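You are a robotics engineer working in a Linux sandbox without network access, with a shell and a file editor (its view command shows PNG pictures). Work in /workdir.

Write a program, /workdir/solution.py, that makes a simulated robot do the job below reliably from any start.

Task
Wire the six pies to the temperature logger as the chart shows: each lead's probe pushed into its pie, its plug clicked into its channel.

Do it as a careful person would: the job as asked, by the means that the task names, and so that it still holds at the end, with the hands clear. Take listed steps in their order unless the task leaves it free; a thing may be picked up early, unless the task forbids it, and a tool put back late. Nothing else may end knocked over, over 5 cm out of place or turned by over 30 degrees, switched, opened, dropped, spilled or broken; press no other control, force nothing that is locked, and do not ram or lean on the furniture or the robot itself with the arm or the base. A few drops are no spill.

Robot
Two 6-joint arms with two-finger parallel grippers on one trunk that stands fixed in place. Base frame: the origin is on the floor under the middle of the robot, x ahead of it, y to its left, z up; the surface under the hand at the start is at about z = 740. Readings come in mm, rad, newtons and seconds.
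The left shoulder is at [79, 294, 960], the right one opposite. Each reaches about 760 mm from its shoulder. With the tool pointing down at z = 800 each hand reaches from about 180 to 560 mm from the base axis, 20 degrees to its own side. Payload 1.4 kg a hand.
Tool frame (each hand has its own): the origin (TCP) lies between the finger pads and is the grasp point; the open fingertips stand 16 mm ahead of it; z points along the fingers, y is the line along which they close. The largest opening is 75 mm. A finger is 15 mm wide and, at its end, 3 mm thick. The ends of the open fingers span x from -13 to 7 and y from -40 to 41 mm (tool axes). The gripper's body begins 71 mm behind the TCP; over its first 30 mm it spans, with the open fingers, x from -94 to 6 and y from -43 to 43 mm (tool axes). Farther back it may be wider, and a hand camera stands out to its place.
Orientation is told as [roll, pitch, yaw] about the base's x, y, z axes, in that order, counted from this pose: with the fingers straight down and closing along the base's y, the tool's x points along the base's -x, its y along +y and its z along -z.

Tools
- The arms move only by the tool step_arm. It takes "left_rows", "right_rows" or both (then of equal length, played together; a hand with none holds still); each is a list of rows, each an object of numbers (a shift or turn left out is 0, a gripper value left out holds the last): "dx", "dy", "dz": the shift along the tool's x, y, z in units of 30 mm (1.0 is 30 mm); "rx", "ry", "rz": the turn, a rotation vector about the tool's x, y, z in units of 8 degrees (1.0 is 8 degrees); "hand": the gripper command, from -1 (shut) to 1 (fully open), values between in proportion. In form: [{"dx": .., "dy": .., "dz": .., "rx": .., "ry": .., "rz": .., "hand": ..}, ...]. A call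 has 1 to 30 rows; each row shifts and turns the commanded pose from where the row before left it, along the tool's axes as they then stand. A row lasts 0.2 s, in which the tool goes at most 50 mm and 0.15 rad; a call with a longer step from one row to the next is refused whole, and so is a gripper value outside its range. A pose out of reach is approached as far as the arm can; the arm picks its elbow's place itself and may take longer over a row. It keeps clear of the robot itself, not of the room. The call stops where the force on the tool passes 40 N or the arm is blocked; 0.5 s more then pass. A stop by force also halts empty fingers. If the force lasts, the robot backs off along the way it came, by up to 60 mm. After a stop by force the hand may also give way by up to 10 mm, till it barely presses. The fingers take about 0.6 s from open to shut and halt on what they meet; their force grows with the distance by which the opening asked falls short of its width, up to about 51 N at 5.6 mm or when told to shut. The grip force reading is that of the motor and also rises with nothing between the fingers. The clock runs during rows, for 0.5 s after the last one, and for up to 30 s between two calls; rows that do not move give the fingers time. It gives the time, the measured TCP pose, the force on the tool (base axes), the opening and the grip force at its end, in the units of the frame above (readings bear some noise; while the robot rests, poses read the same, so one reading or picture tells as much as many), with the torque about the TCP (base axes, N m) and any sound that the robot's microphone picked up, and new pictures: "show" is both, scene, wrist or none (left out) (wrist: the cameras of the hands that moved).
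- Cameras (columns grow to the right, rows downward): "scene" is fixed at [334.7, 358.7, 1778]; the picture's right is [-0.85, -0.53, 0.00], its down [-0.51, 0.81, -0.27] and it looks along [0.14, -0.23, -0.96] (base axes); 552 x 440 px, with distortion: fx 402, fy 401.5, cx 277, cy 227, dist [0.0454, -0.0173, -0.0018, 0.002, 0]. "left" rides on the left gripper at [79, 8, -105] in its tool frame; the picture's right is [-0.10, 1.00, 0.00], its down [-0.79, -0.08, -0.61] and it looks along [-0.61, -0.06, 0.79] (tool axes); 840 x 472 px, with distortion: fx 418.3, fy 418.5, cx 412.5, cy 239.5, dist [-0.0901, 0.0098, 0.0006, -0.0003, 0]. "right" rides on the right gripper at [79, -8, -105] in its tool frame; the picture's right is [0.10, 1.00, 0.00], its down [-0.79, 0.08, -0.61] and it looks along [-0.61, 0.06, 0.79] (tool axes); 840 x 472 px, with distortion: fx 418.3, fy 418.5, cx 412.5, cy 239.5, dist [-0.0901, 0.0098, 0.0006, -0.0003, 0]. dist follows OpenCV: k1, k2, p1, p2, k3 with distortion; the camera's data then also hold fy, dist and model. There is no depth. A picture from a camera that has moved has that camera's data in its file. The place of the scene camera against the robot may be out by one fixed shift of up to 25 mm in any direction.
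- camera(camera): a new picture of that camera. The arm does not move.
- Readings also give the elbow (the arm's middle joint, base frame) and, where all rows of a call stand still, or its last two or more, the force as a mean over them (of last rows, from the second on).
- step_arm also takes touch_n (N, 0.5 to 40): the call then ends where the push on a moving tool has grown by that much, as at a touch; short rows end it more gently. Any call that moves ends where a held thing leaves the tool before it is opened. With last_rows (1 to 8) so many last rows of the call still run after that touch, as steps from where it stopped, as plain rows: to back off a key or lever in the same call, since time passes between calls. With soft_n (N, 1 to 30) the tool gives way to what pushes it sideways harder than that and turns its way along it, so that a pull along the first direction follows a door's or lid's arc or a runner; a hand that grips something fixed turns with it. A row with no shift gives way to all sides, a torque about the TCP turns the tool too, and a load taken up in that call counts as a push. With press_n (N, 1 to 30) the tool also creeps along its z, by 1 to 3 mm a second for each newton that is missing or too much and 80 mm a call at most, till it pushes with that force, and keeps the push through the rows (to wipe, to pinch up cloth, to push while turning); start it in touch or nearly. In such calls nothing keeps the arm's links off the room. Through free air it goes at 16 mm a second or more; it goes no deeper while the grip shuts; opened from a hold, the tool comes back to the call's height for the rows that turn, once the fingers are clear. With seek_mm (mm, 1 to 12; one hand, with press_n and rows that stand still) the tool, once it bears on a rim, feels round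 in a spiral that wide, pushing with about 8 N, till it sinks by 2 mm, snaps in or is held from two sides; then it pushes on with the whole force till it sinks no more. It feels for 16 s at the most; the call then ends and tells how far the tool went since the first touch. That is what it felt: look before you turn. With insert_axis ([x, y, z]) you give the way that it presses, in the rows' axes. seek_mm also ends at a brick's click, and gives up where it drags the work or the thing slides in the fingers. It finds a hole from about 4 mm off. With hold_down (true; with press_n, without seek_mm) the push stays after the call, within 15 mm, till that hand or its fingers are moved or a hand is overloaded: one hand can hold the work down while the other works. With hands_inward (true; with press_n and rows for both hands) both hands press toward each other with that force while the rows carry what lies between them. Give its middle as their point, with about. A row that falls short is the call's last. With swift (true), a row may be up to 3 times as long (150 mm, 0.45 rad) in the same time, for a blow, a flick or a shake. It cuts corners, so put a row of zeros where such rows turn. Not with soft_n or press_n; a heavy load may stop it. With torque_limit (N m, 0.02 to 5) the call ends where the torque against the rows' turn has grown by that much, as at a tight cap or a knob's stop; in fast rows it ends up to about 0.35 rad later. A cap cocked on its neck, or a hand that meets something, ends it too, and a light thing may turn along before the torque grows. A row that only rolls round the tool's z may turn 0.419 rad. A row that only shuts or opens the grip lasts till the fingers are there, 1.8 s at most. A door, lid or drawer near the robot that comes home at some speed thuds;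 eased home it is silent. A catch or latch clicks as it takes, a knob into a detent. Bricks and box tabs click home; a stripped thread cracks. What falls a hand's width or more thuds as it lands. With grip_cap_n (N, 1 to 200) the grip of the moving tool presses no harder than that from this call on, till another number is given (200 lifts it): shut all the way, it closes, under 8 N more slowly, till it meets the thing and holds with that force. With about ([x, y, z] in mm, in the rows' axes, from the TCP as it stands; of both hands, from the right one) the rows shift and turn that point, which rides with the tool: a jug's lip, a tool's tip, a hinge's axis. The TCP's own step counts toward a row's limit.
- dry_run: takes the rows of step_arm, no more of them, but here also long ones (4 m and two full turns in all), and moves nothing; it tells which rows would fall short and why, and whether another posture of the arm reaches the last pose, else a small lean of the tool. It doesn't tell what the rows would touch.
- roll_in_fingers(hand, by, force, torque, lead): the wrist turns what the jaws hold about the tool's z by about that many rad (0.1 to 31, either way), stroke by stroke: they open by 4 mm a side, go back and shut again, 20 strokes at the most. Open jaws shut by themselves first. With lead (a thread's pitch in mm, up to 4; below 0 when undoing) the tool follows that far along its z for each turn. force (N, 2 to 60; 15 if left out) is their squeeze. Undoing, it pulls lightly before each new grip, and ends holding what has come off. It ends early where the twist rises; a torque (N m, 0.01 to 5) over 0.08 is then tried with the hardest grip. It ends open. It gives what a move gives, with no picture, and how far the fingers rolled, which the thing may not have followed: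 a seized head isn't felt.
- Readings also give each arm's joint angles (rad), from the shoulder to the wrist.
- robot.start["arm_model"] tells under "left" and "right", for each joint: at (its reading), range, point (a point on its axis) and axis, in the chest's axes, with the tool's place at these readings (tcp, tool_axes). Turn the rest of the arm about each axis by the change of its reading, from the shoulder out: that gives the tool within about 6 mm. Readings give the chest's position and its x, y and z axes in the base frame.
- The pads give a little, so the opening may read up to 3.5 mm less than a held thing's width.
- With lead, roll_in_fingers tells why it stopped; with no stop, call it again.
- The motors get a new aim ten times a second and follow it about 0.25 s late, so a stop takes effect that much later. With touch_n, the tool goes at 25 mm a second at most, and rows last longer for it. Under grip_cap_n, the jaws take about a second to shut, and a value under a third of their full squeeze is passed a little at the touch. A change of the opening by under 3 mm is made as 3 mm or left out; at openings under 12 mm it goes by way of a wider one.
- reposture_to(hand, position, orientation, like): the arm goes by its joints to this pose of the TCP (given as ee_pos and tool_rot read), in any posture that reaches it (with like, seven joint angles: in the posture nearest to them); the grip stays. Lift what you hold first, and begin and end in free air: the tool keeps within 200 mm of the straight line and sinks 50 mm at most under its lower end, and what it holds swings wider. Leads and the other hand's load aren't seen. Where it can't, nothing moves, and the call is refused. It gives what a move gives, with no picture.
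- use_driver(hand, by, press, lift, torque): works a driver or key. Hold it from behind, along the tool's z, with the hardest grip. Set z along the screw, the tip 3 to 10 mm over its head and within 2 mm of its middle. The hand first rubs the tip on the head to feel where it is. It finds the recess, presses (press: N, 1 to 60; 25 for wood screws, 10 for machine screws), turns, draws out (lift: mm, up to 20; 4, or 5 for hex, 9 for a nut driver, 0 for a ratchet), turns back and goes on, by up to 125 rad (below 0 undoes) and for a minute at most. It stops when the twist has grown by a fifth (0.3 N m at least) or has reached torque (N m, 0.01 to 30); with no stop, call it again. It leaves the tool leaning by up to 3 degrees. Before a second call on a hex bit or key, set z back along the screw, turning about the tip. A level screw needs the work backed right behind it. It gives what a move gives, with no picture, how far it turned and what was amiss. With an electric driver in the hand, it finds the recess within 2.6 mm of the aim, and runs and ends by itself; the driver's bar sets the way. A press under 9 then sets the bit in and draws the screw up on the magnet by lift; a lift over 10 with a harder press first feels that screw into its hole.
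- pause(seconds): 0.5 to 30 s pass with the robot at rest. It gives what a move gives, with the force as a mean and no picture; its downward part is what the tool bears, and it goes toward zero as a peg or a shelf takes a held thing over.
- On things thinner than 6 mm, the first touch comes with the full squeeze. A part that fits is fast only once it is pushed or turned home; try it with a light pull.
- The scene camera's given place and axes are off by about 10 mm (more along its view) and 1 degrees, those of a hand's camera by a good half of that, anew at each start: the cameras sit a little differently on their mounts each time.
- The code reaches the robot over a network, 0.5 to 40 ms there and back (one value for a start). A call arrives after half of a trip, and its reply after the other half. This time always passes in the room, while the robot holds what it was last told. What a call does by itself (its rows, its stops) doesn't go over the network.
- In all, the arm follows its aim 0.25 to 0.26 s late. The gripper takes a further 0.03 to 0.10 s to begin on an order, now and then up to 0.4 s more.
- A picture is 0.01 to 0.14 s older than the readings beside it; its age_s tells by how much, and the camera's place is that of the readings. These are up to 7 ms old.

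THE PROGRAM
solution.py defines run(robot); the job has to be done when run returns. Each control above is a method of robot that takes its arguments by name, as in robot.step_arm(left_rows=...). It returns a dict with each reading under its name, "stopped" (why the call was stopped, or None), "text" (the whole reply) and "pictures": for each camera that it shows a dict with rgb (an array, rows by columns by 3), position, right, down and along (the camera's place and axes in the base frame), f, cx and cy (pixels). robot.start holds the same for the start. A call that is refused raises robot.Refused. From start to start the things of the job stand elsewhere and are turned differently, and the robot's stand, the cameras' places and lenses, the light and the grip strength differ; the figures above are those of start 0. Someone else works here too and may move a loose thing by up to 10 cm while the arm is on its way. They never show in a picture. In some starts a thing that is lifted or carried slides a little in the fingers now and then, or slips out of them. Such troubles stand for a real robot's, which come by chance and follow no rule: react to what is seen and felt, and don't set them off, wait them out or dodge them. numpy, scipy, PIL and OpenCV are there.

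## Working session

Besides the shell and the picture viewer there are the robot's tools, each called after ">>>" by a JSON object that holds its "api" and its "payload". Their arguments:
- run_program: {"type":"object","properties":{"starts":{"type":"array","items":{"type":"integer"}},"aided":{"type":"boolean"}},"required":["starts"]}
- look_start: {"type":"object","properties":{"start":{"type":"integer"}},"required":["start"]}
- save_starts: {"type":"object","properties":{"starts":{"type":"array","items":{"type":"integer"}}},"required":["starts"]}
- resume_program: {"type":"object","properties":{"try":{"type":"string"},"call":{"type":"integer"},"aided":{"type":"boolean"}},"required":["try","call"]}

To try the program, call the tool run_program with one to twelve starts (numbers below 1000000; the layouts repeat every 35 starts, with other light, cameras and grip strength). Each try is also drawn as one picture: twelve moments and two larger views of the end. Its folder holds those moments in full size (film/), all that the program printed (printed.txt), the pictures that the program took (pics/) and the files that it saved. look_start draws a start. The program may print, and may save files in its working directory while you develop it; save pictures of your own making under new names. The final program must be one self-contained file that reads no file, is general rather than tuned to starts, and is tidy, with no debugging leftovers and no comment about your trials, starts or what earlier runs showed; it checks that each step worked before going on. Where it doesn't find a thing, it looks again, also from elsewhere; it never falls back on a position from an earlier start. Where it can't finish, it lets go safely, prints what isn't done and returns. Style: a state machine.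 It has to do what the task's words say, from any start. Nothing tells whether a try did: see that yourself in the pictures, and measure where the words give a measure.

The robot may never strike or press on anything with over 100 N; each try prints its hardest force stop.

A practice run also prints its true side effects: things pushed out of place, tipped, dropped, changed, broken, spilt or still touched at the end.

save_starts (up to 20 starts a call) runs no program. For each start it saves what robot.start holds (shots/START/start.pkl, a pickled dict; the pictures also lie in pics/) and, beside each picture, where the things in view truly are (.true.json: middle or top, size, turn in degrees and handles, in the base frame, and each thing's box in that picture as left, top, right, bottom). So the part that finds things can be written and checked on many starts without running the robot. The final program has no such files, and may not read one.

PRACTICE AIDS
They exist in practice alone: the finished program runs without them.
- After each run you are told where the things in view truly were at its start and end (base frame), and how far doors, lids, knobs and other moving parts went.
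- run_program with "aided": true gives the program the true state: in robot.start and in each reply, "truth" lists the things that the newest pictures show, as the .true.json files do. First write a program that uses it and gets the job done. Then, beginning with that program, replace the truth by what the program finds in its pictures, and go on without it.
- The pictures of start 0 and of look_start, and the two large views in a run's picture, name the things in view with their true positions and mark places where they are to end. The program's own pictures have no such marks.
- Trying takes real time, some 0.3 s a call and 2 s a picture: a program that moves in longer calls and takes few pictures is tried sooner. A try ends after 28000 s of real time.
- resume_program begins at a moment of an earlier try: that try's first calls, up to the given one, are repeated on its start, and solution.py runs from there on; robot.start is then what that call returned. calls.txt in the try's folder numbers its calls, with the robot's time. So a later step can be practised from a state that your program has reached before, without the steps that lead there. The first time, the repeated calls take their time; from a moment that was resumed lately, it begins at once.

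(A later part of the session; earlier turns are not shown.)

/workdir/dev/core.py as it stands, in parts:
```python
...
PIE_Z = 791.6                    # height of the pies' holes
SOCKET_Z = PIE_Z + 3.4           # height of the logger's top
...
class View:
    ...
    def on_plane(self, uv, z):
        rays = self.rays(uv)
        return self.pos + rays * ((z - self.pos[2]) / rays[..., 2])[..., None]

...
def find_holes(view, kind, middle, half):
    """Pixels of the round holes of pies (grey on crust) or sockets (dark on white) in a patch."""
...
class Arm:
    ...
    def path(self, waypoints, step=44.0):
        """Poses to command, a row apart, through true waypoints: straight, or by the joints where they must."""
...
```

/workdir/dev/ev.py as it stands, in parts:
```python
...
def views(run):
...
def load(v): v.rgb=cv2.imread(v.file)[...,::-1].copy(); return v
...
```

View /workdir/o.png

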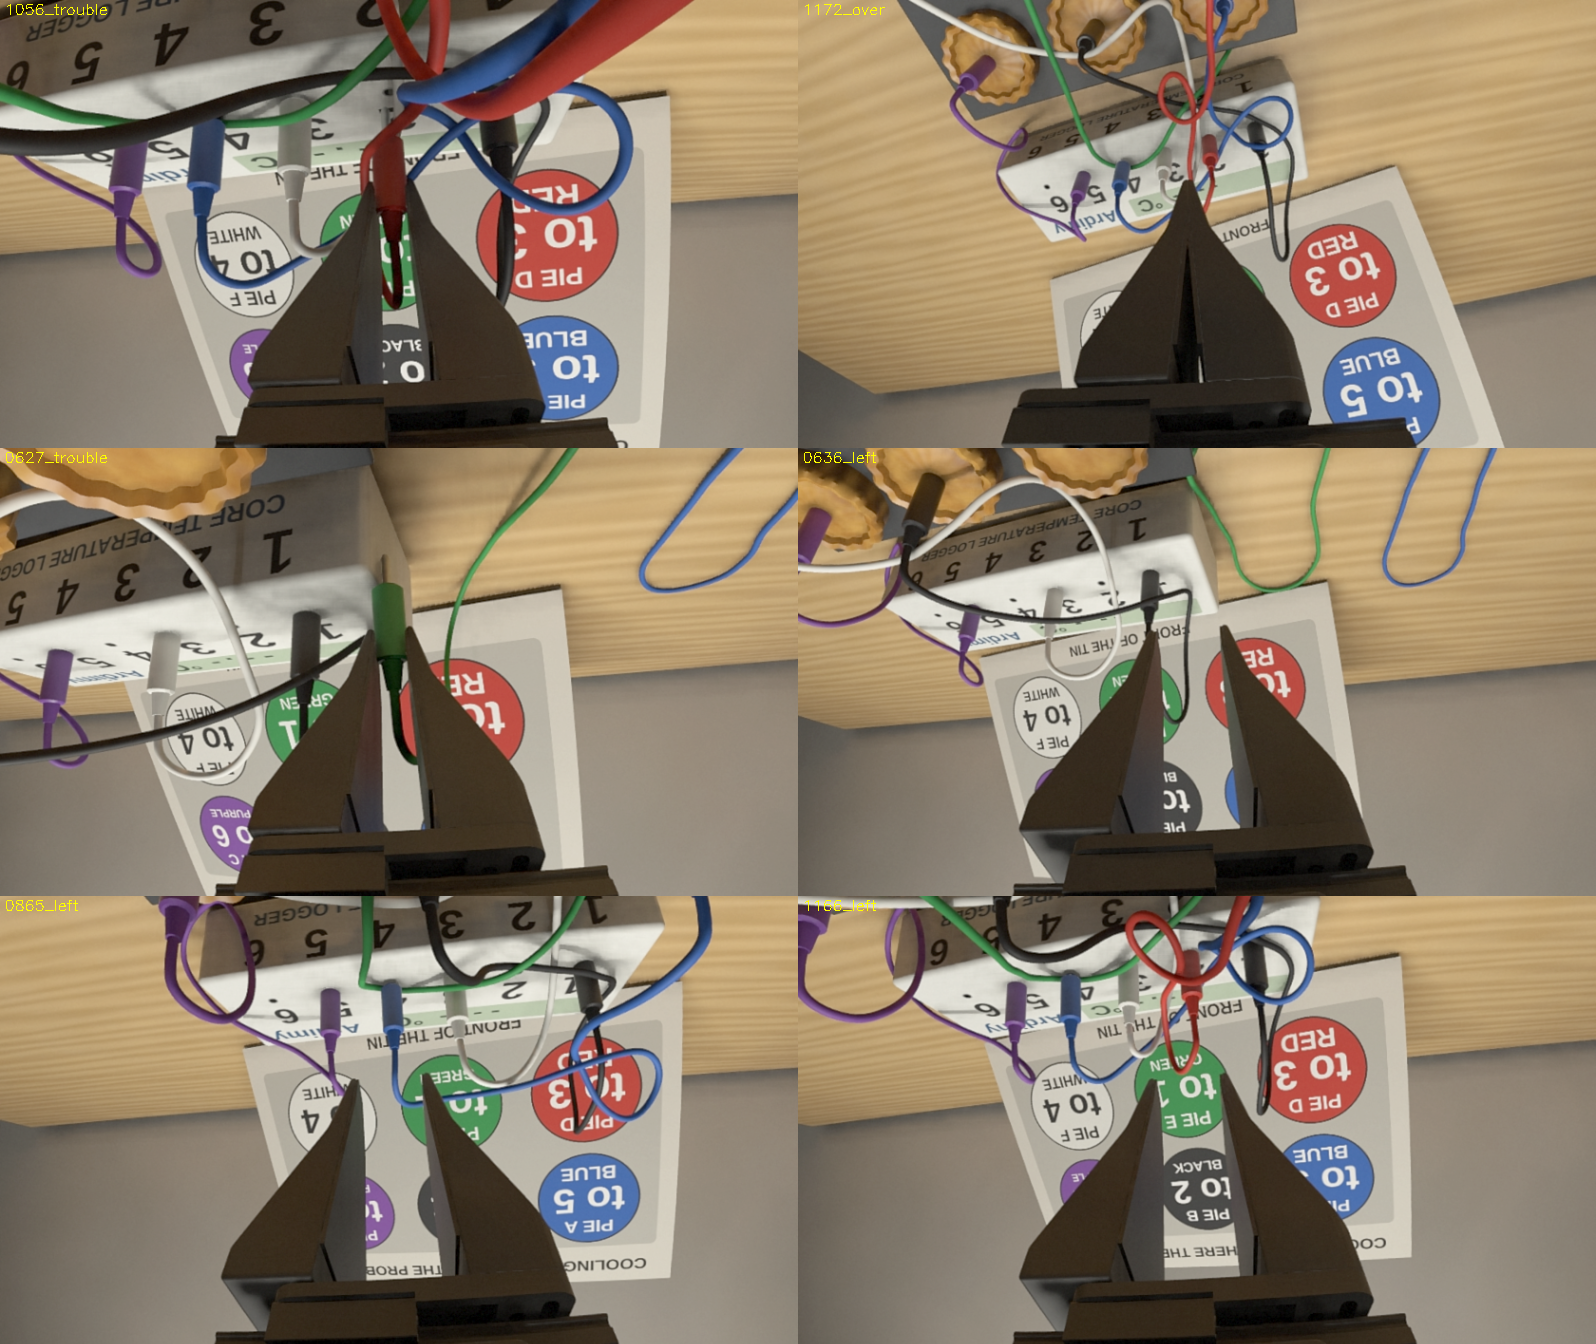

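```bash
cd /workdir; cat dev/t36.py; python3 dev/t36.py 027; head -30 runs/027_start45/log.txt | cut -c1-200; grep -E "holes " runs/027_start45/log.txt | head -30 | cut -c1-160
```

```text
import sys; sys.path.insert(0,'dev')
from ev import *
import glob
for d in sorted(glob.glob(f'runs/{sys.argv[1]}_start*')):
    last={}; out=[]; first={}
    with open(d+'/views.pkl','rb') as fh:
        while True:
            try: v=pickle.load(fh)
            except EOFError: break
            for t in v.truth or []:
                n=t['name']; c=np.array(t['centre']); first.setdefault(n,c)
                if n in last and 'lead' not in n and norm(c-last[n][0])>(4 if n.split()[-1] not in('plug','probe') else 15) and n.split()[0] not in v.tag and n.split()[0] not in last[n][1]:
                    if not any(n.split()[0] in x for x in tags[last[n][2]:]): out.append(f"{n} {(c-last[n][0]).round()} @{v.n} {v.tag}")
                last[n]=(c,v.tag,len(tags) if 'tags' in dir() else 0)
            tags=(tags if 'tags' in dir() and v.n>tagsn else [])+[v.tag]; tagsn=v.n-1
    print(d[-7:],*out,sep='\n   '); del tags
start35
start41
   blue plug [ 16. -60.   0.] @544 green_plug_swing
   blue plug [ 70. -66.   1.] @578 green_plug_hover
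   blue plug [-22.  16.   4.] @631 green_probe_pick
   blue plug [-19. -34.   0.] @634 green_probe_swing
   blue plug [-37. -42.  -1.] @653 green_probe_hover
start45
start46
   black plug [-42.  62.   0.] @529 green_probe_swing
   white plug [-36.  62.   0.] @529 green_probe_swing
start47
start48
   white probe [81. 74.  9.] @165 black_plug_hover
   white plug [ 78. 106.   3.] @165 black_plug_hover
start50
start51
start56
start61
start62
start69
[0 0] STATE survey cpu1
[67 59] STATE choose cpu6
[67 59] STATE black_probe_seek cpu6
[69 61] ends black | plug [ 347.8 -123.5  745.9] 20 q0.71 s1.10 l0.39 f1.00 True | probe [336.7 -87.2 745.9] 20 q0.73 s1.08 l0.23 f1.00 True
[71 62] ends black | plug [ 348.2 -122.2  745.9] 20 q0.85 s1.27 l0.59 f1.00 True | probe [337.7 -85.8 745.9] 21 q0.83 s1.22 l0.38 f1.00 True
[71 62] STATE black_probe_approach cpu7 [333.0, -89.0, 746.0] 90
[71 62] grasp plan [0. 0.] gap 19 room 0.48 cost 0
[74 64] refit [-0.3 -0.8  0. ] 20.9 q0.87 seen1.00
[74 64] STATE black_probe_pick cpu7
[74 64] landing [18.5 18.5] [11. 11.]
[76 66] level q0.79 pitched 18 q0.50
[76 66] refit [ 2.2 -0.9  0. ] 20.6 q0.79 seen1.00
[77 66] nudge right asked 8.7 left [0.4 0.3 0.2] F [-1.1  0.2  0. ]
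[78 68] nudge right asked 5.8 left [-1. -1. -0.] F [ 0.2 -0.1  0.7]
[79 68] nudge right asked 6.2 left [-1.5 -0.2 -4.6] F [-2.3 -0.5  3.7]
[80 68] refit [-1.2 -0.6  1.5] 19.3 q0.75 seen0.97
[80 68] at table [ 2.9 -0.1  0. ] table 741.5 lifted 0.0
[81 69] nudge right asked 3.5 left [-0.7 -0.4  1.4] F [ 0.9  1.8 -1.4]
[82 70] nudge right asked 3.7 left [-0.6 -1.1 -2.7] F [-1.1 -0.3  2.5]
[83 70] refit [-0.7  1.  -0.3] 20.6 q0.70 seen0.98
[83 70] at table [1.3 0.7 0. ] table 741.2 lifted 0.0
[84 71] gripped 10.7
[86 73] in hand [-0.2  0.2 10.1] swing 89.9 skew -0.3 farther 3.5 q0.87 seen0.81 w10.6 needle 1.00
[86 73] STATE black_probe_swing cpu7
[86 73] swings [-2.0, 1.0, 1.0, 1.0, 1.0, 1.0, 1.0, 1.0, 1.0, 1.0, 1.0, 0.9, 0.8] 24 33 59
[86 73] meeting [-10. 190.  35.  20.] room 0.45
[89 80] watch [0.6 0.3 7.8] swing 89.9 q0.54 seen1.00 w10.6
[90 81] nudge left asked 10.7 left [-0.4  0.5  1.3] F [-1.4  1.9  1.1]
[92 84] nudge left asked 34.8 left [-0.1  6.4 -9.3] F [-0.5 -0.1  1.5]
[93 84] watch [ 0.3 -0.   6.9] swing 57.8 q0.62 seen1.00 w11.4
[104 95] holes 1 {0: [0.3, -0.2], 3: [0.2, -0.5]}
[106 96] holes 1 {0: [2.1, 0.9], 1: [1.9, -0.1], 3: [1.2, 0.8]}
[230 214] holes 7 {7: [4.0, 5.5]}
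[232 215] holes 7 {7: [2.3, 2.8]}
[291 272] holes 5 {2: [-1.4, 0.2], 3: [-1.0, 1.8], 4: [-1.0, 0.5], 5: [-1.0, 0.1]}
[293 274] holes 5 {2: [-1.8, 1.4], 3: [-1.8, 3.5], 4: [-1.8, 1.7], 5: [-1.6, 0.9]}
[303 282] holes 5 {2: [0.9, 2.0], 3: [0.7, 5.8], 4: [0.4, 3.2], 5: [0.2, 1.6]}
[362 337] holes 9 {8: [-0.2, 0.4], 9: [0.1, 0.7]}
[364 338] holes 9 {8: [3.0, 0.5], 10: [3.4, -0.1]}
[424 393] holes 11 {8: [-1.6, 0.9], 10: [-1.2, 1.0], 11: [-1.0, 1.2]}
[426 394] holes 11 {8: [-0.5, 2.6], 10: [-0.0, 2.0], 11: [0.1, 1.6]}
[482 445] holes 2 {0: [-0.9, 3.2], 2: [-0.7, 1.4], 3: [-1.5, 2.4]}
[484 447] holes 2 {0: [-0.9, 3.5], 2: [-0.7, 1.3], 3: [-1.8, 3.1]}
[551 504] holes 6 {10: [-0.3, 0.9]}
[556 508] holes 6 {8: [-2.6, 0.8], 10: [-2.5, 2.5]}
[558 509] holes 6 {10: [-0.4, -0.2]}
[568 518] holes 6 {10: [0.0, -0.1]}
[671 602] holes 4 {}
[676 606] holes 4 {}
[678 607] holes 4 {4: [0.5, -1.3]}
[771 683] holes 0 {0: [-0.5, 1.4]}
[773 684] holes 0 {0: [0.8, -0.9]}
[836 740] holes 10 {10: [-1.7, 1.0]}
[838 741] holes 10 {10: [-1.1, 1.5]}
[900 796] holes 3 {3: [0.3, 0.2]}
[902 797] holes 3 {3: [1.1, -1.2]}
[975 860] holes 8 {8: [-1.1, 1.5]}
[977 862] holes 8 {}
[987 870] holes 8 {8: [-0.7, 1.1]}
[998 880] holes 8 {8: [-0.9, 0.6]}
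```

```bash
cd /workdir; cat dev/p1_geom.py | sed -n 1,317p
```

```text
import copy
import itertools

import cv2
import numpy as np
from scipy.optimize import least_squares
from scipy.spatial.transform import Rotation
import harness as H  # dev

# Lengths are in mm, in the base frame unless said otherwise.
TABLE_Z = 740.0
PIE_Z = 791.6                    # height of the pies' holes
SOCKET_Z = PIE_Z + 3.4           # height of the logger's top
PIE_PITCH, SOCKET_PITCH = 82.0, 36.0
PIE_GRID = PIE_PITCH * np.array([[x, y, 0] for x in (.5, -.5) for y in (1, 0, -1)])   # A..F
SOCKET_ROW = SOCKET_PITCH * np.array([[0, 2.5 - i, 0] for i in range(6)])             # 1..6
FINGERTIP = np.array([6.0, 1.5, 15.5])   # corner seen by the hand's camera, y beyond half the opening
FULL_OPENING = 75.0
UP = np.array([0.0, 0.0, 1.0])
FINGERS_DOWN = np.diag([-1.0, 1.0, -1.0])


# ---------------------------------------------------------------- geometry

def unit(v):
    v = np.asarray(v, float)
    return v / np.maximum(np.linalg.norm(v, axis=-1, keepdims=True), 1e-9)


def norm(v):
    return np.linalg.norm(v, axis=-1)


def rot(w):
    """Rotation matrices of rotation vectors."""
    w = np.asarray(w, float)
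    return Rotation.from_rotvec(w.reshape(-1, 3)).as_matrix().reshape(w.shape + (3,))


def rotvec(R):
    return Rotation.from_matrix(R.reshape(-1, 3, 3)).as_rotvec().reshape(R.shape[:-1])


def turn(R, v):
    return (R @ np.asarray(v, float)[..., None])[..., 0]


def inverse(R):
    return np.swapaxes(R, -1, -2)


def orthonormal(columns):
    u, _, v = np.linalg.svd(np.array(columns, float).T)
    return u @ v


def about_z(degrees):
    return rot(np.multiply.outer(np.radians(degrees), UP))


def about_y(degrees):
    return rot(np.multiply.outer(np.radians(degrees), [0, 1, 0]))


def leaning(yaw, tilt):
    """Tool axes with the fingers leaning from straight down toward the compass direction yaw."""
    return about_z(yaw) @ about_y(-np.asarray(tilt)) @ FINGERS_DOWN


def heading(v):
    return np.degrees(np.arctan2(v[..., 1], v[..., 0]))


def angle_between(a, b):
    return np.degrees(np.arccos(np.clip(np.sum(unit(a) * unit(b), -1), -1, 1)))


def placed(points, pose, z):
    """Points of a thing that stands at pose = (x, y, yaw) at height z."""
    return points @ about_z(pose[2]).T + [pose[0], pose[1], z]


def plane_grid(x0, x1, y0, y1, z, step):
    x, y = np.meshgrid(np.arange(x0, x1, step), np.arange(y0, y1, step), indexing="ij")
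    return np.stack([x, y, np.full(x.shape, float(z))], -1)


# ---------------------------------------------------------------- arm model

class Kinematics:
    """The nominal arm; every method works on stacks of postures."""

    def __init__(self, model, chest):
        self.used = [i for i, axis in enumerate(model["axis"]) if np.any(axis)]
        self.at = np.array(model["at"])[self.used]
        self.low, self.high = np.array(model["range"])[self.used].T
        self.points = np.array(model["point"])[self.used] + chest
        self.axes = unit(np.array(model["axis"])[self.used])
        self.tcp = np.array(model["tcp"]) + chest
        self.tool = orthonormal(model["tool_axes"])

    def forward(self, q):
        """TCP, tool axes, and a point on and the direction of each joint's axis."""
        q = np.asarray(q, float)
        turns = rot((q - self.at)[..., None] * self.axes)
        R = np.broadcast_to(np.eye(3), q.shape[:-1] + (3, 3))
        t = np.zeros(q.shape[:-1] + (3,))
        points, axes = [], []
        for k in range(6):
            points.append(R @ self.points[k] + t)
            axes.append(R @ self.axes[k])
            R = R @ turns[..., k, :, :]
            t = points[-1] - R @ self.points[k]
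        return R @ self.tcp + t, R @ self.tool, np.stack(points, -2), np.stack(axes, -2)

    def solve(self, p, R, start=None):
        """Joint angles for poses, and their distance (rad) from the limits: below 0 if out of reach."""
        shape = np.broadcast_shapes(np.shape(p)[:-1], np.shape(R)[:-2])
        q = np.broadcast_to(self.at if start is None else start, shape + (6,)).copy()
        weight = np.array([1, 1, 1, 200, 200, 200.0])
        for _ in range(30):
            now_p, now_R, points, axes = self.forward(q)
            error = np.concatenate([p - now_p, rotvec(R @ inverse(now_R))], -1) * weight
            if norm(error).max() < .03:
                break
            Jt = np.concatenate([np.cross(axes, now_p[..., None, :] - points), axes], -1) * weight
            step = np.linalg.solve(Jt @ inverse(Jt) + 30 * np.eye(6), Jt @ error[..., None])[..., 0]
            step /= np.maximum(1, np.abs(step).max(-1, keepdims=True) / .4)
            q = np.clip(q + step, self.low, self.high)
        room = np.minimum(q - self.low, self.high - q)
        room[..., 2] = np.minimum(room[..., 2], .5 * (q[..., 2] - .3))     # a stretched elbow is a limit too
        return q, np.where(norm(error) < 1, room.min(-1), -.01 * norm(error))


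class Posture:
    """What the error model needs to know of joint angles q, last moved in the given directions."""

    MIDDLE = np.array([.5, .5, 1.3, 1.1, 1.57, 0])

    def __init__(self, kin, q, direction):
        p, R, self.points, self.axes = kin.forward(q)
        P, A = self.points, self.axes
        masses = [(1.0, (P[..., 1, :] + P[..., 2, :]) / 2), (.9, (P[..., 2, :] + P[..., 3, :]) / 2),
                  (.4, P[..., 4, :]), (.4, P[..., 5, :]), (.7, p + R @ [-40, 0, -90])]
        torque = np.zeros(np.shape(q))
        for link, (mass, centre) in enumerate(masses):
            moment = np.cross(centre[..., None, :] - P, -9.81e-3 * mass * UP)
            torque += np.sum(moment * A, -1) * (np.arange(6) <= link + 1)
        d = q - self.MIDDLE
        self.terms = np.stack([np.ones_like(d), d, np.sin(2 * d), np.cos(2 * d), torque,
                               np.tanh(torque / .1), direction + 0 * d], -2)
        along = np.stack([np.broadcast_to([1.0, 0, 0], p.shape), A[..., 0, :], unit(P[..., 2, :] - P[..., 1, :]),
                          A[..., 4, :], A[..., 3, :], A[..., 4, :]], -2)
        self.across = np.stack([along, np.cross(A, along)], -3)


class Errors:
    """How the true arm and its camera differ from their readings; a vector with a prior.

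    It holds the camera's mount, a shift of the arm's base, each joint's angle error as a sum
    of the terms of Posture, and the skew of each joint's axis. Angles are in degrees."""

    MEAN = np.concatenate([np.zeros(9), np.zeros(24), [0, 0, .3, .3, 0, 0], [0, .05, 0, .1, .05, .05],
                           [-.11, -.04, 0, -.03, -.08, -.02], np.zeros(12)])
    SPREAD = np.concatenate([[7, 7, 9, .9, .9, .9, 1.5, 1.5, 1.5], [2] * 6, [.9] * 6, [.3] * 12,
                             [.01, .2, .3, .6, .5, .3], [.01, .1, .1, .2, .25, .4], [.04] * 6, [.4] * 12])

    def __init__(self, values):
        self.values = values

    def correct(self, posture, p, R):
        """True pose of something on the hand that is read at (p, R)."""
        x = self.values
        angle = np.sum(posture.terms * x[9:51].reshape(7, 6), -2)
        skew = np.sum(posture.across * x[51:].reshape(2, 6, 1), -3)
        turns = rot(np.radians(posture.axes * angle[..., None] + skew))
        for k in range(5, -1, -1):
            pivot = posture.points[..., k, :]
            p, R = pivot + turn(turns[..., k, :, :], p - pivot), turns[..., k, :, :] @ R
        return p + x[6:9], R

    def mounted(self, p, R):
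        """Pose of the camera that is said to be at (p, R), as it really sits on its mount."""
        return p + R @ self.values[:3], R @ rot(np.radians(self.values[3:6]))


# ---------------------------------------------------------------- pictures

class View:
    """A picture with its camera's lens and pose (pos, and R with the columns right, down, along)."""

    def __init__(self, picture):
        self.rgb = picture["rgb"]
        self.focal = np.array([picture["f"], picture.get("fy", picture["f"])])
        self.centre = np.array([picture["cx"], picture["cy"]])
        self.dist = np.array(picture.get("dist", np.zeros(5)), float)
        self.pos = np.array(picture["position"], float)
        self.R = orthonormal([picture["right"], picture["down"], picture["along"]])

    def pixels(self, local):
        z = np.maximum(local[..., 2], 1e-3)
        x, y = local[..., 0] / z, local[..., 1] / z
        r2 = np.minimum(x * x + y * y, 2.5)
        k1, k2, p1, p2, k3 = self.dist
        gain = 1 + r2 * (k1 + r2 * (k2 + r2 * k3))
        return np.stack([x * gain + 2 * p1 * x * y + p2 * (r2 + 2 * x * x),
                         y * gain + p1 * (r2 + 2 * y * y) + 2 * p2 * x * y], -1) * self.focal + self.centre

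    def project(self, points):
        return self.pixels((np.asarray(points, float) - self.pos) @ self.R)

    def inside(self, uv, border=1):
        size = np.array(self.rgb.shape[1::-1])
        return np.all((uv >= border) & (uv <= size - 1 - border), -1)

    def rays(self, uv):
        K = np.array([[self.focal[0], 0, self.centre[0]], [0, self.focal[1], self.centre[1]], [0, 0, 1]])
        xy = cv2.undistortPoints(np.array(uv, float).reshape(-1, 1, 2), K, self.dist).reshape(-1, 2)
        return unit(np.c_[xy, np.ones(len(xy))] @ self.R.T).reshape(np.shape(uv)[:-1] + (3,))

    def on_plane(self, uv, z):
        rays = self.rays(uv)
        return self.pos + rays * ((z - self.pos[2]) / rays[..., 2])[..., None]

    def sample(self, points, image=None):
        """The picture's values at a 2-D array of points, and which of them are in view."""
        uv = self.project(points).astype(np.float32)
        image = self.rgb if image is None else image
        return cv2.remap(image, uv[..., 0], uv[..., 1], cv2.INTER_LINEAR), self.inside(uv)


def silhouette(view, parts):
    """Where a picture shows convex parts, given by their corners."""
    mask = np.zeros(view.rgb.shape[:2], np.uint8)
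    for corners in parts:
        if np.min((corners - view.pos) @ view.R[:, 2]) > 5:
            cv2.fillConvexPoly(mask, cv2.convexHull(np.int32(np.round(view.project(corners)))), 1)
    return mask


def box_corners(low, high):
    return np.array(list(itertools.product(*zip(low, high))), float)


def box_distance(points, low, high):
    """Distance of points from a box; below 0 inside it."""
    outside = np.maximum(low - points, points - high)
    return norm(np.maximum(outside, 0)) + np.minimum(outside.max(-1), 0)


def ring_kernel(inner, outer):
    n = int(outer) + 1
    radius = np.hypot(*np.mgrid[-n:n + 1, -n:n + 1])
    return ((radius >= inner) & (radius <= outer)).astype(np.uint8)


def find_holes(view, kind, middle, half):
    """Pixels of the round holes of pies (grey on crust) or sockets (dark on white) in a patch."""
    step = .7
    z = PIE_Z if kind == "pie" else SOCKET_Z
    grid = plane_grid(middle[0] - half[0], middle[0] + half[0], middle[1] - half[1], middle[1] + half[1], z, step)
    image, seen = view.sample(grid)
    red, green, blue = cv2.split(cv2.GaussianBlur(image.astype(np.float32) + 3, (0, 0), .6 / step))
    warmth = (red - blue) / (red + blue)
    if kind == "pie":
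        level, fits, kernel = red - blue, seen & (warmth > .2), ring_kernel(4.8 / step, 8 / step)
    else:
        level, fits, kernel = green, seen & (warmth < .22) & (green > 45), ring_kernel(5.3 / step, 6.3 / step)
    around = cv2.erode(level * fits, kernel)
    score = (around - level) / np.maximum(cv2.dilate(level, kernel), 5) * (around > 8)
    n = int(4.5 / step)
    offsets = np.stack(np.mgrid[-n:n + 1, -n:n + 1], -1)
    holes = []
    for i, j in np.argwhere((score == cv2.dilate(score, np.ones((11, 11)))) & (score > .2)):
        if n <= i < score.shape[0] - n and n <= j < score.shape[1] - n:
            depth = (around[i, j] - level[i - n:i + n + 1, j - n:j + n + 1]) / (around[i, j] - level[i, j])
            weight = np.clip(depth - .25, 0, .5) * (norm(offsets) <= n)
            if 2 * step * np.sqrt(np.sum(weight > .25) / np.pi) > 2.9:
                holes.append(grid[i, j] + np.r_[step * np.tensordot(weight, offsets) / weight.sum(), 0])
    return view.project(np.reshape(holes, (-1, 3)))


def match_pattern(model, found, reach, warp, tolerance):
    """Pairs {model index: found index} under the best shift (up to reach) and turn or scale (up to warp)."""
    model, found = model[:, 0] + 1j * model[:, 1], found[:, 0] + 1j * found[:, 1]
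    best, pairs = 0, {}
    for i, j in itertools.combinations(range(len(model)), 2):
        factor = (found[:, None] - found[None]) / (model[i] - model[j])
        for a, b in np.argwhere(np.abs(factor - 1) < warp):
            moved = (model - model[i]) * factor[a, b] + found[a]
            shift = abs(moved.mean() - model.mean())
            gaps = np.abs(moved[:, None] - found[None])
            near = gaps.min(1) < tolerance
            score = near.sum() - gaps.min(1)[near].sum() / tolerance / 3 - .4 * shift / reach
            if shift < reach and score > best:
                best, pairs = score, {k: gaps[k].argmin() for k in np.flatnonzero(near)}
    return pairs


def find_fingertip(rgb, guess):
    """Pixel of the tip of a dark finger that points up the picture near guess, or None."""
    x0, y0 = int(guess[0]) - 50, int(guess[1]) - 55
    patch = cv2.GaussianBlur(rgb[y0:y0 + 135, x0:x0 + 100, 0].astype(np.float32), (0, 0), .7)
    patch = cv2.resize(patch, None, fx=4, fy=4, interpolation=cv2.INTER_CUBIC)
    dark, light = np.percentile(patch[-120:], 12), np.median(patch[:240])
    mask = cv2.morphologyEx((patch < .55 * dark + .45 * light).astype(np.uint8), cv2.MORPH_OPEN, np.ones((7, 7)))
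    count, labels, stats, _ = cv2.connectedComponentsWithStats(mask)
    rooted = [i for i in range(1, count) if stats[i, 1] + stats[i, 3] == mask.shape[0]]
    if not rooted or light < 1.8 * dark:
        return None
    mask = labels == max(rooted, key=lambda i: stats[i, 4])
    width = mask.sum(1) / 4
    top = np.argmax(width >= 3)
    if top < 8 or top + 100 >= len(width) or not (8 < width[top + 40] < 21 and 14 < width[top + 100] < 40):
        return None
    column = np.nonzero(mask[top + 8:top + 20])[1].mean()
    return np.array([x0, y0]) + (np.array([column, top]) + .5) / 4 - .5
```

```bash
cd /workdir; cat dev/ev.py; ls runs/027_start45/pics | head -30; python3 - <<'E'
import sys; sys.path.insert(0,'dev')
from ev import *
with open('runs/027_start45/views.pkl','rb') as fh:
    for i in range(22):
        v=pickle.load(fh); print(v.n,v.arm,v.tin,v.logger,[ (t['centre'],t.get('yaw')) for t in v.truth or [] if t['name'] in('logger','temperature logger','tin','pie tin')])
print([t['name'] for t in v.truth])
E
```

```text
import sys,time,pickle,glob,json; sys.path.insert(0,'dev')
from core import *
import harness as H
np.set_printoptions(precision=1,suppress=True,linewidth=200)
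def views(run):
    out=[]; fh=open(f'runs/{run}/views.pkl','rb')
    files={f:np.array(json.load(open(f))['position']) for f in glob.glob(f'runs/{run}/pics/*t.json')}
    used=set()
    while 1:
        try: v=pickle.load(fh)
        except EOFError: break
        c=[f for f in sorted(files) if f.endswith(v.arm+'.json') and f not in used and norm(files[f]-v.read_pose[0])<.2]
        if not c: continue
        used.add(c[0]); v.file=c[0][:-4]+'png'; out.append(v)
    return out
def load(v): v.rgb=cv2.imread(v.file)[...,::-1].copy(); return v
def truths(vs):
    T={}
    for v in vs:
        for t in v.truth or []:
            if t['name'].endswith(('plug','probe')):
                c,k=t['name'].split(); ax=-about_z(t['yaw']+90)[:,0]
                if ax[0]>0: ax=-ax
                T.setdefault((c,k),End(k,np.array(t['centre'])+ax*(11 if k=='plug' else 6),ax))
    return T
class FakeRig(Rig):
    def __init__(s,v): s.tin,s.logger=v.tin,v.logger
def one(run):
    vs=views(run); T=truths(vs); rows=[]
    for v in vs:
        if v.tag not in('over','close','hover') and not(run.startswith('012') and v.n in(65,67,69,71)and v.tin is not None and v.width>20): continue
        load(v); furn=[placed(box_corners(lo,hi),pose,0) for pose,lo,hi in FakeRig(v).boxes()[:3]]
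        for c in COL[v.arm]:
            if (c,'plug') not in T or (c,'probe') not in T: continue
            s=Sight(v,c,furn+own_hand(v)); mid=(T[c,'plug'].middle+T[c,'probe'].middle)/2
            es=lying_ends(s,('plug','probe'),(380,mid[1]),(210,220))
            for k in('plug','probe'):
                t=T[c,k]; pts=t.along(np.linspace(-45,PIN_LENGTH[k]+8,9))[None]+np.array([[[0,14,0]],[[0,-14,0]]])
                sh,se=v.sample(pts,s.shown); vis=(sh*se).mean()
                near=[e for e in es if norm(e.middle-t.middle)<27 and all(norm(e.middle-t.middle)<=norm(e.middle-T[c,j].middle)+14 for j in('plug','probe'))]
                e=min(near,key=lambda e:(e.kind!=k,-e.score)) if near else None
                if e is not None: e.used=True
                st='miss' if e is None else 'ok' if e.kind==k and e.axis@t.axis>.9 else 'flip' if e.kind==k else 'kind'
                rows.append((run,v.n,v.tag,c,k,st,vis,e,v))
            for e in es:
                if not hasattr(e,'used'): rows.append((run,v.n,v.tag,c,e.kind,'false',1,e,v))
    return rows
COL={'left':('green','blue','red'),'right':('black','white')}
if __name__=='__main__':
    from multiprocessing import Pool
    if len(sys.argv)>1: COL={'left':(),'right':('black','white')}
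    rows=sum(Pool(2).map(one,[r.split('/')[-1] for r in sorted(glob.glob('runs/013*'))+['runs/012_start0']]),[])
    from collections import Counter
    for c in('green','blue','red','black','white'):
        r=[x for x in rows if x[3]==c and x[6]>.95]
        if r: print(c,dict(Counter((x[5],bool(x[7] and x[7].sure)) for x in r)),'ok score pct',np.percentile([x[7].score for x in r if x[5]=='ok'],[0,5,50]).round(2).tolist(),'q',np.percentile([x[7].quality for x in r if x[5]=='ok'],[0,5,50]).round(2).tolist())
    bad=[x for x in rows if x[5]!='ok' and (x[6]>.95 and x[5]=='miss' or x[7] and x[7].sure)]
    ims=[]
    for x in bad[:36]:
        e=x[7] or truths(views(x[0]))[x[3],x[4]]
        im=H.draw(x[8],[e],None,55,2); cv2.putText(im,f'{x[0][-1]}.{x[1]} {x[3]} {x[4]} {x[5]}',(2,14),0,.5,(255,255,255),1)
        if x[7]: cv2.putText(im,f's{e.score:.2f} q{e.quality:.2f} f{e.filled:.2f} l{e.lead:.2f}',(2,212),0,.42,(255,255,255),1)
        ims.append(im)
    print(len(bad))
    while len(ims)%6: ims.append(ims[0]*0)
    if ims: cv2.imwrite('tmp/m.png',np.vstack([np.hstack(ims[i:i+6]) for i in range(0,len(ims),6)]))
000_left.json
000_left.png
000_right.json
000_right.png
000_scene.json
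000_scene.png
003_left.json
003_left.png
004_right.json
004_right.png
006_left.json
006_left.png
007_right.json
007_right.png
009_left.json
009_left.png
010_right.json
010_right.png
013_left.json
013_left.png
014_right.json
014_right.png
016_left.json
016_left.png
018_left.json
018_left.png
020_left.json
020_left.png
023_left.json
023_left.png
3 left None None []
4 right None None []
6 left None None []
7 right None None []
9 left None None []
10 right None None []
12 left None None []
13 right None None []
15 left None None []
17 left None None []
19 left None None []
21 left None None []
23 left [388.  152.   -3.3] [538.  152.   -3.3] []
25 left [388.  152.   -3.3] [538.  152.   -3.3] []
27 left [388.  152.   -3.3] [515.4 139.4  -1. ] []
29 left [390.  130.9  -2.1] [515.4 139.4  -1. ] []
31 left [389.1 130.1  -2.6] [515.4 139.4  -1. ] []
33 left [389.8 129.5  -2.8] [515.4 139.4  -1. ] []
35 left [388.8 128.3  -2.9] [515.4 139.4  -1. ] []
37 left [383.8 128.3  -2.9] [515.4 139.4  -1. ] []
39 left [383.7 126.1  -2.8] [515.4 139.4  -1. ] []
41 left [383.8 125.4  -2.8] [515.4 139.4  -1. ] []
['red lead', 'red probe', 'red plug', 'blue lead', 'blue probe', 'blue plug', 'green lead', 'green probe', 'green plug', 'black lead', 'black probe', 'black plug', 'white lead', 'white probe', 'white plug', 'purple lead']
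```

```bash
cd /workdir; cat > dev/t40.py <<'E'
import sys; sys.path.insert(0,'dev')
from ev import *
vs=[v for v in views(sys.argv[1]) if v.n<70]
for v in vs:
    if v.logger is None: continue
    load(v)
    px=find_holes(v,'socket',v.logger,(100,170)); pp=find_holes(v,'pie',v.tin,(130,170))
    print(v.n,v.arm,v.tin,v.logger,'\n     S',np.round(v.on_plane(px,SOCKET_Z)[:,:2]).tolist() if len(px) else [],'\n     P',np.round(v.on_plane(pp,PIE_Z)[:,:2].mean(0)) if len(pp)==6 else len(pp))
E
python3 dev/t40.py 027_start45
```

```text
23 left [388.  152.   -3.3] [538.  152.   -3.3] 
     S [[514.0, 56.0], [514.0, 89.0], [515.0, 122.0], [516.0, 190.0], [516.0, 225.0], [557.0, 172.0], [558.0, 183.0]] 
     P 3
25 left [388.  152.   -3.3] [538.  152.   -3.3] 
     S [[517.0, 121.0], [517.0, 155.0], [518.0, 190.0], [518.0, 225.0], [556.0, 161.0], [559.0, 150.0], [559.0, 172.0], [560.0, 183.0]] 
     P 3
27 left [388.  152.   -3.3] [515.4 139.4  -1. ] 
     S [[511.0, 60.0], [515.0, 195.0], [516.0, 230.0], [556.0, 188.0]] 
     P 5
29 left [390.  130.9  -2.1] [515.4 139.4  -1. ] 
     S [[524.0, 179.0], [524.0, 215.0], [525.0, 144.0], [564.0, 150.0], [568.0, 139.0], [567.0, 161.0], [567.0, 173.0]] 
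     P 5
31 left [389.1 130.1  -2.6] [515.4 139.4  -1. ] 
     S [[533.0, 212.0], [534.0, 31.0]] 
     P [389. 130.]
33 left [389.8 129.5  -2.8] [515.4 139.4  -1. ] 
     S [[532.0, 32.0], [532.0, 67.0], [532.0, 103.0], [532.0, 139.0], [532.0, 174.0], [533.0, 210.0], [573.0, 144.0], [577.0, 132.0], [577.0, 155.0], [577.0, 167.0], [582.0, 115.0]] 
     P 4
35 left [388.8 128.3  -2.9] [515.4 139.4  -1. ] 
     S [[527.0, 35.0], [528.0, 70.0], [528.0, 105.0], [528.0, 141.0], [528.0, 176.0], [528.0, 212.0], [571.0, 135.0], [572.0, 157.0], [571.0, 168.0]] 
     P [387. 131.]
37 left [383.8 128.3  -2.9] [515.4 139.4  -1. ] 
     S [[525.0, 35.0], [525.0, 69.0], [525.0, 105.0], [525.0, 140.0], [525.0, 175.0], [525.0, 211.0], [569.0, 134.0], [569.0, 156.0], [569.0, 168.0]] 
     P 5
39 left [383.7 126.1  -2.8] [515.4 139.4  -1. ] 
     S [[521.0, 208.0], [521.0, 66.0], [521.0, 102.0], [521.0, 137.0], [521.0, 172.0], [522.0, 31.0], [535.0, 135.0], [535.0, 29.0], [535.0, 64.0], [560.0, 143.0], [563.0, 154.0], [563.0, 165.0], [564.0, 132.0]] 
     P 5
41 left [383.8 125.4  -2.8] [515.4 139.4  -1. ] 
     S [[525.0, 207.0], [526.0, 171.0], [527.0, 135.0], [530.0, 26.0], [541.0, 132.0], [544.0, 23.0], [567.0, 141.0], [569.0, 164.0], [570.0, 129.0], [570.0, 152.0]] 
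     P [385. 125.]
43 left [384.1 124.9  -3.1] [515.4 139.4  -1. ] 
     S [[527.0, 133.0], [527.0, 169.0], [527.0, 205.0], [527.0, 25.0], [527.0, 61.0], [527.0, 97.0], [542.0, 22.0], [567.0, 138.0], [570.0, 149.0], [570.0, 161.0], [590.0, 159.0]] 
     P 3
45 left [385.4 127.3  -2.7] [523.7 143.6   0.1] 
     S [[526.0, 208.0], [527.0, 172.0], [528.0, 136.0], [528.0, 101.0], [529.0, 65.0], [530.0, 29.0], [546.0, 25.0], [553.0, 69.0], [567.0, 141.0], [570.0, 153.0], [571.0, 130.0]] 
     P 3
48 right [384.9 126.3  -2.9] [527.  147.    0.3] 
     S [[535.0, 71.0], [537.0, 35.0]] 
     P 5
50 right [387.2 131.4  -2. ] [529.2 160.    1.2] 
     S [[534.0, 181.0], [535.0, 144.0], [536.0, 72.0], [535.0, 108.0], [536.0, 35.0], [576.0, 149.0], [579.0, 161.0], [579.0, 173.0], [580.0, 138.0]] 
     P 5
52 right [387.3 131.6  -2. ] [529.6 160.2   1.1] 
     S [[532.0, 71.0], [533.0, 35.0]] 
     P 4
54 right [386.9 131.4  -2.1] [529.2 159.8   1.1] 
     S [[530.0, 217.0], [530.0, 181.0], [531.0, 145.0], [532.0, 109.0], [533.0, 72.0], [534.0, 36.0], [572.0, 150.0], [576.0, 162.0], [575.0, 173.0], [576.0, 139.0]] 
     P 5
56 right [387.5 132.2  -2. ] [529.7 161.    1.2] 
     S [[528.0, 216.0], [528.0, 180.0], [529.0, 144.0], [530.0, 108.0], [531.0, 72.0], [570.0, 150.0], [573.0, 173.0], [574.0, 139.0], [574.0, 161.0]] 
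     P [386. 132.]
58 right [387.2 132.5  -2.1] [529.6 161.2   1.1] 
     S [[526.0, 211.0], [527.0, 176.0], [528.0, 140.0], [528.0, 105.0], [529.0, 69.0], [530.0, 34.0], [568.0, 145.0], [571.0, 156.0], [571.0, 168.0], [572.0, 134.0]] 
     P 5
60 right [386.3 132.1  -2.3] [528.8 160.1   0.8] 
     S [[527.0, 136.0], [527.0, 171.0], [526.0, 206.0], [528.0, 101.0], [539.0, 172.0], [553.0, 168.0], [553.0, 133.0], [566.0, 140.0], [570.0, 162.0], [570.0, 129.0], [570.0, 151.0]] 
     P 4
62 right [386.4 132.6  -2.3] [529.  160.7   0.8] 
     S [[534.0, 142.0], [533.0, 178.0], [533.0, 215.0], [534.0, 33.0], [534.0, 69.0], [534.0, 106.0], [551.0, 138.0], [551.0, 30.0], [552.0, 65.0], [558.0, 74.0], [559.0, 175.0], [578.0, 111.0], [597.0, 123.0]] 
     P 4
64 right [385.5 132.4  -2.5] [528.2 160.    0.5] 
     S [[524.0, 212.0], [524.0, 177.0], [525.0, 141.0], [525.0, 106.0], [526.0, 71.0], [550.0, 173.0], [564.0, 146.0], [568.0, 157.0], [567.0, 169.0], [568.0, 135.0]] 
     P 2
66 right [385.8 131.9  -2.4] [528.5 159.7   0.7] 
     S [[531.0, 214.0], [532.0, 178.0], [533.0, 105.0], [532.0, 142.0], [534.0, 69.0], [535.0, 33.0], [546.0, 181.0], [550.0, 65.0], [551.0, 29.0], [556.0, 175.0], [558.0, 74.0]] 
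     P 3
69 right [385.9 132.1  -2.4] [528.5 159.9   0.7] 
     S [[525.0, 216.0]] 
     P 4
```

```bash
cd /workdir; p(){ echo "== $1 $2"; awk -v a=$2 -v b=$3 '{n=substr($1,2)+0} n>=a && n<=b' runs/027_start$1/log.txt | grep -E "holes|touch|stir|in hand|stance|MOVED|match" | cut -c1-130; }; p 35 90 193; p 35 578 671
```

```text
== 35 90
[94 92] stance [43.9  0. ] merit 1.00
[97 94] in hand [-2.6 -0.2 10.1] swing 38.8 skew 0.8 farther 4.0 q0.84 seen0.72 w10.4 needle 1.00
[97 94] holes 1 {0: [-3.9, -6.0], 3: [-2.4, -3.8]}
[99 96] in hand [-2.9 -0.2 10.3] swing 39.7 skew 0.7 farther 3.3 q0.64 seen0.72 w10.4 needle 1.00
[99 96] holes 1 {1: [-6.3, -5.8], 3: [-3.6, -6.5]}
[101 98] touch [ 5.1 -1.1  3.7] [-1.4 -1.1  0.4]
[103 100] stir -0.8 [ 3.5 -3.8 -1.4] [ 0.1 -0.4  3.9]
[105 102] stir -2.5 [ 6.4 -7.9 -1. ] [2.7 0.9 1.8]
[109 104] in hand [-3.1 -0.1 10.4] swing 40.2 skew 0.8 farther 3.4 q0.64 seen0.73 w10.4 needle 1.00
[109 104] holes 1 {0: [-2.2, -1.1], 1: [-2.1, -0.1], 3: [-1.6, -0.3]}
[112 107] touch [ 5.  -2.5  0.2] [-0.5  0.7  0.5]
[114 109] stir 2.1 [ 3.9 -3.4 -1.1] [-0.8 -0.7  5. ]
[120 114] stir 7.1 [-0.7 -4.9 -8.1] [ 1.1 -0.5  1.9]
[128 119] in hand [-3.6 -0.1 10.8] swing 39.0 skew 1.2 farther 4.9 q0.65 seen0.74 w10.4 needle 1.00
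[128 119] holes 1 {0: [0.1, 0.2], 1: [-0.2, -0.4], 3: [-0.2, 1.5]}
[131 122] touch [1.4 0.2 3.4] [-3.5 -2.2  3.4]
[133 124] stir -3.6 [ 2.8 -2.   0.7] [4.4 3.9 4.7]
[135 126] stir -2.7 [ 1.6 -1.   0. ] [-1.4 -2.4  2.8]
[139 128] in hand [-3.7 -0.1 11.2] swing 39.1 skew 1.0 farther 4.4 q0.74 seen0.74 w10.4 needle 1.00
[139 128] holes 1 {0: [0.6, 1.8], 1: [0.2, 1.0], 3: [-0.2, 2.8]}
[142 131] touch [ 0.2 -0.6 -1. ] [3.8 3.4 3.1]
[144 134] stir 1.7 [-0.2 -1.  -1. ] [2.  1.4 5.2]
[146 136] stir 2.0 [ 2.6 -2.2 -1.2] [2.5 1.1 3.8]
[154 141] in hand [-3.7 -0.1 11.5] swing 39.3 skew 0.9 farther 4.1 q0.59 seen0.74 w10.4 needle 1.00
[154 141] holes 1 {0: [-2.0, 0.0], 1: [-1.9, 0.6], 3: [-1.8, 0.7]}
[157 144] touch [-1.3  0.6 -3. ] [0.5 1.3 0.5]
[159 146] stir 3.2 [-0.  -1.7 -0.3] [3.  1.  4.2]
[165 150] stir 0.1 [ 0.9 -1.9 -0.5] [1.1 1.  2.7]
[169 152] in hand [-3.6 -0.1 11.7] swing 39.2 skew 0.8 farther 3.2 q0.69 seen0.74 w10.4 needle 1.00
[169 152] holes 1 {0: [-5.2, 1.5], 1: [-4.9, 1.9], 3: [-4.6, 2.7]}
[172 155] touch [0.7 1.1 0.4] [-0.3 -0.5  0.3]
[174 158] stir 4.1 [-0.9 -5.1 -4.9] [-1.7 -1.7  1.3]
[180 162] stir 4.1 [ 1.5 -4.4 -4.9] [3.  2.3 4.9]
[184 164] in hand [-3.6 -0.1 11.8] swing 39.0 skew 0.8 farther 3.0 q0.67 seen0.73 w10.4 needle 1.00
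[184 164] holes 1 {0: [-5.6, 0.7], 1: [-5.0, 1.9], 3: [-4.8, 1.0]}
[187 167] touch [ 2.7 -1.9  0.2] [-0.3 -1.4  1.7]
[189 170] stir 0.4 [ 2.4 -2.  -0.6] [1.5 0.  6.9]
[191 172] stir 0.3 [ 2.9 -1.5 -0.2] [3.6 1.9 5.9]
== 35 578
[581 552] stance [29.9  0. ] merit 1.00
[584 553] in hand [ 2.4 -0.3  8.9] swing 43.4 skew 0.3 farther 1.6 q0.65 seen0.77 w10.4 needle 0.00
[584 553] holes 11 {8: [4.1, 7.0], 10: [3.9, 4.4], 11: [3.8, 3.4]}
[586 555] in hand [ 2.2 -0.3  9.1] swing 43.6 skew 0.2 farther 3.5 q0.65 seen0.78 w10.4 needle 0.00
[586 555] holes 11 {6: [4.0, 8.8], 8: [4.0, 5.0], 10: [3.9, 2.3], 11: [3.8, 1.3]}
[589 558] touch [ 2.6 -0.6  1.9] [0.1 0.3 2. ]
[591 560] stir -0.3 [ 1.5  0.4 -1.1] [1.  0.  5.9]
[593 562] stir -0.8 [ 1.7 -0.1 -0.7] [5.7 2.8 4.9]
[597 564] in hand [ 2.2 -0.3  9.3] swing 43.9 skew 0.4 farther 3.2 q0.63 seen0.78 w10.4 needle 0.02
[597 564] holes 11 {}
[600 567] touch [ 0.2  0.3 -0.4] [-1.1 -0.3  0.5]
[602 570] stir 3.3 [-2.   0.2 -2.9] [4.1 1.3 3.8]
[608 574] stir 2.1 [-1.2 -1.3 -3.2] [-2.7 -3.4  2.6]
[612 577] in hand [ 2.1 -0.3  9.4] swing 44.2 skew 0.5 farther 3.1 q0.62 seen0.78 w10.4 needle 0.00
[612 577] holes 11 {11: [8.3, 5.3]}
[614 579] touch [0.2 2.  0.4] [ 0.1 -0.8  2. ]
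[616 581] stir 0.6 [-0.2  1.4 -1.2] [-5.1 -3.2  3. ]
[618 583] stir 0.5 [-0.2  1.  -1.1] [-2.9 -3.1  4.6]
[622 586] in hand [ 2.  -0.3  9.5] swing 44.6 skew 0.5 farther 2.6 q0.64 seen0.78 w10.4 needle 0.00
[622 586] holes 11 {11: [8.4, 4.0]}
[625 589] touch [ 2.4 -1.5 -0.1] [-0.1  0.7  1.2]
[627 591] stir 1.9 [ 0.7 -0.3 -1.4] [ 0.6 -0.2  5.3]
[629 593] stir 1.8 [ 1.3 -1.3 -1.4] [ 0.4 -1.5  4.4]
[633 596] in hand [ 1.9 -0.3  9.6] swing 45.0 skew 0.6 farther 2.6 q0.66 seen0.78 w10.4 needle 0.00
[633 596] holes 11 {11: [7.8, 5.9]}
[636 598] touch [ 2.2 -0.2 -0.7] [ 0.5  0.4 -0.7]
[638 601] stir 2.8 [-0.5 -1.  -2.4] [3.9 0.6 4.6]
[644 606] stir -1.0 [-0.5 -1.3 -2.7] [2.7 0.5 4.6]
[648 608] in hand [ 1.9 -0.3  9.7] swing 45.3 skew 0.5 farther 2.5 q0.65 seen0.78 w10.4 needle 0.00
[648 608] holes 11 {}
[651 611] touch [ 2.  -0.6  0.9] [ 3.4  1.2 -0.1]
[653 613] stir 4.2 [-1.2 -2.4 -5.2] [ 0.2 -0.1  4.1]
[659 618] stir 4.4 [-1.9 -1.8 -5.4] [-0.6 -0.6  4.4]
[663 620] in hand [ 1.7 -0.3  9.7] swing 45.6 skew 0.5 farther 2.6 q0.63 seen0.78 w10.4 needle 0.00
[663 620] holes 11 {}
[665 622] touch [ 1.8 -1.7  0.5] [-6.2 -2.8  2. ]
[667 624] stir 0.4 [ 0.2 -0.3 -0.2] [1.6 0.8 3.5]
[669 627] stir 0.9 [-0.2  0.5 -0.6] [3.3 1.5 3.2]
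```

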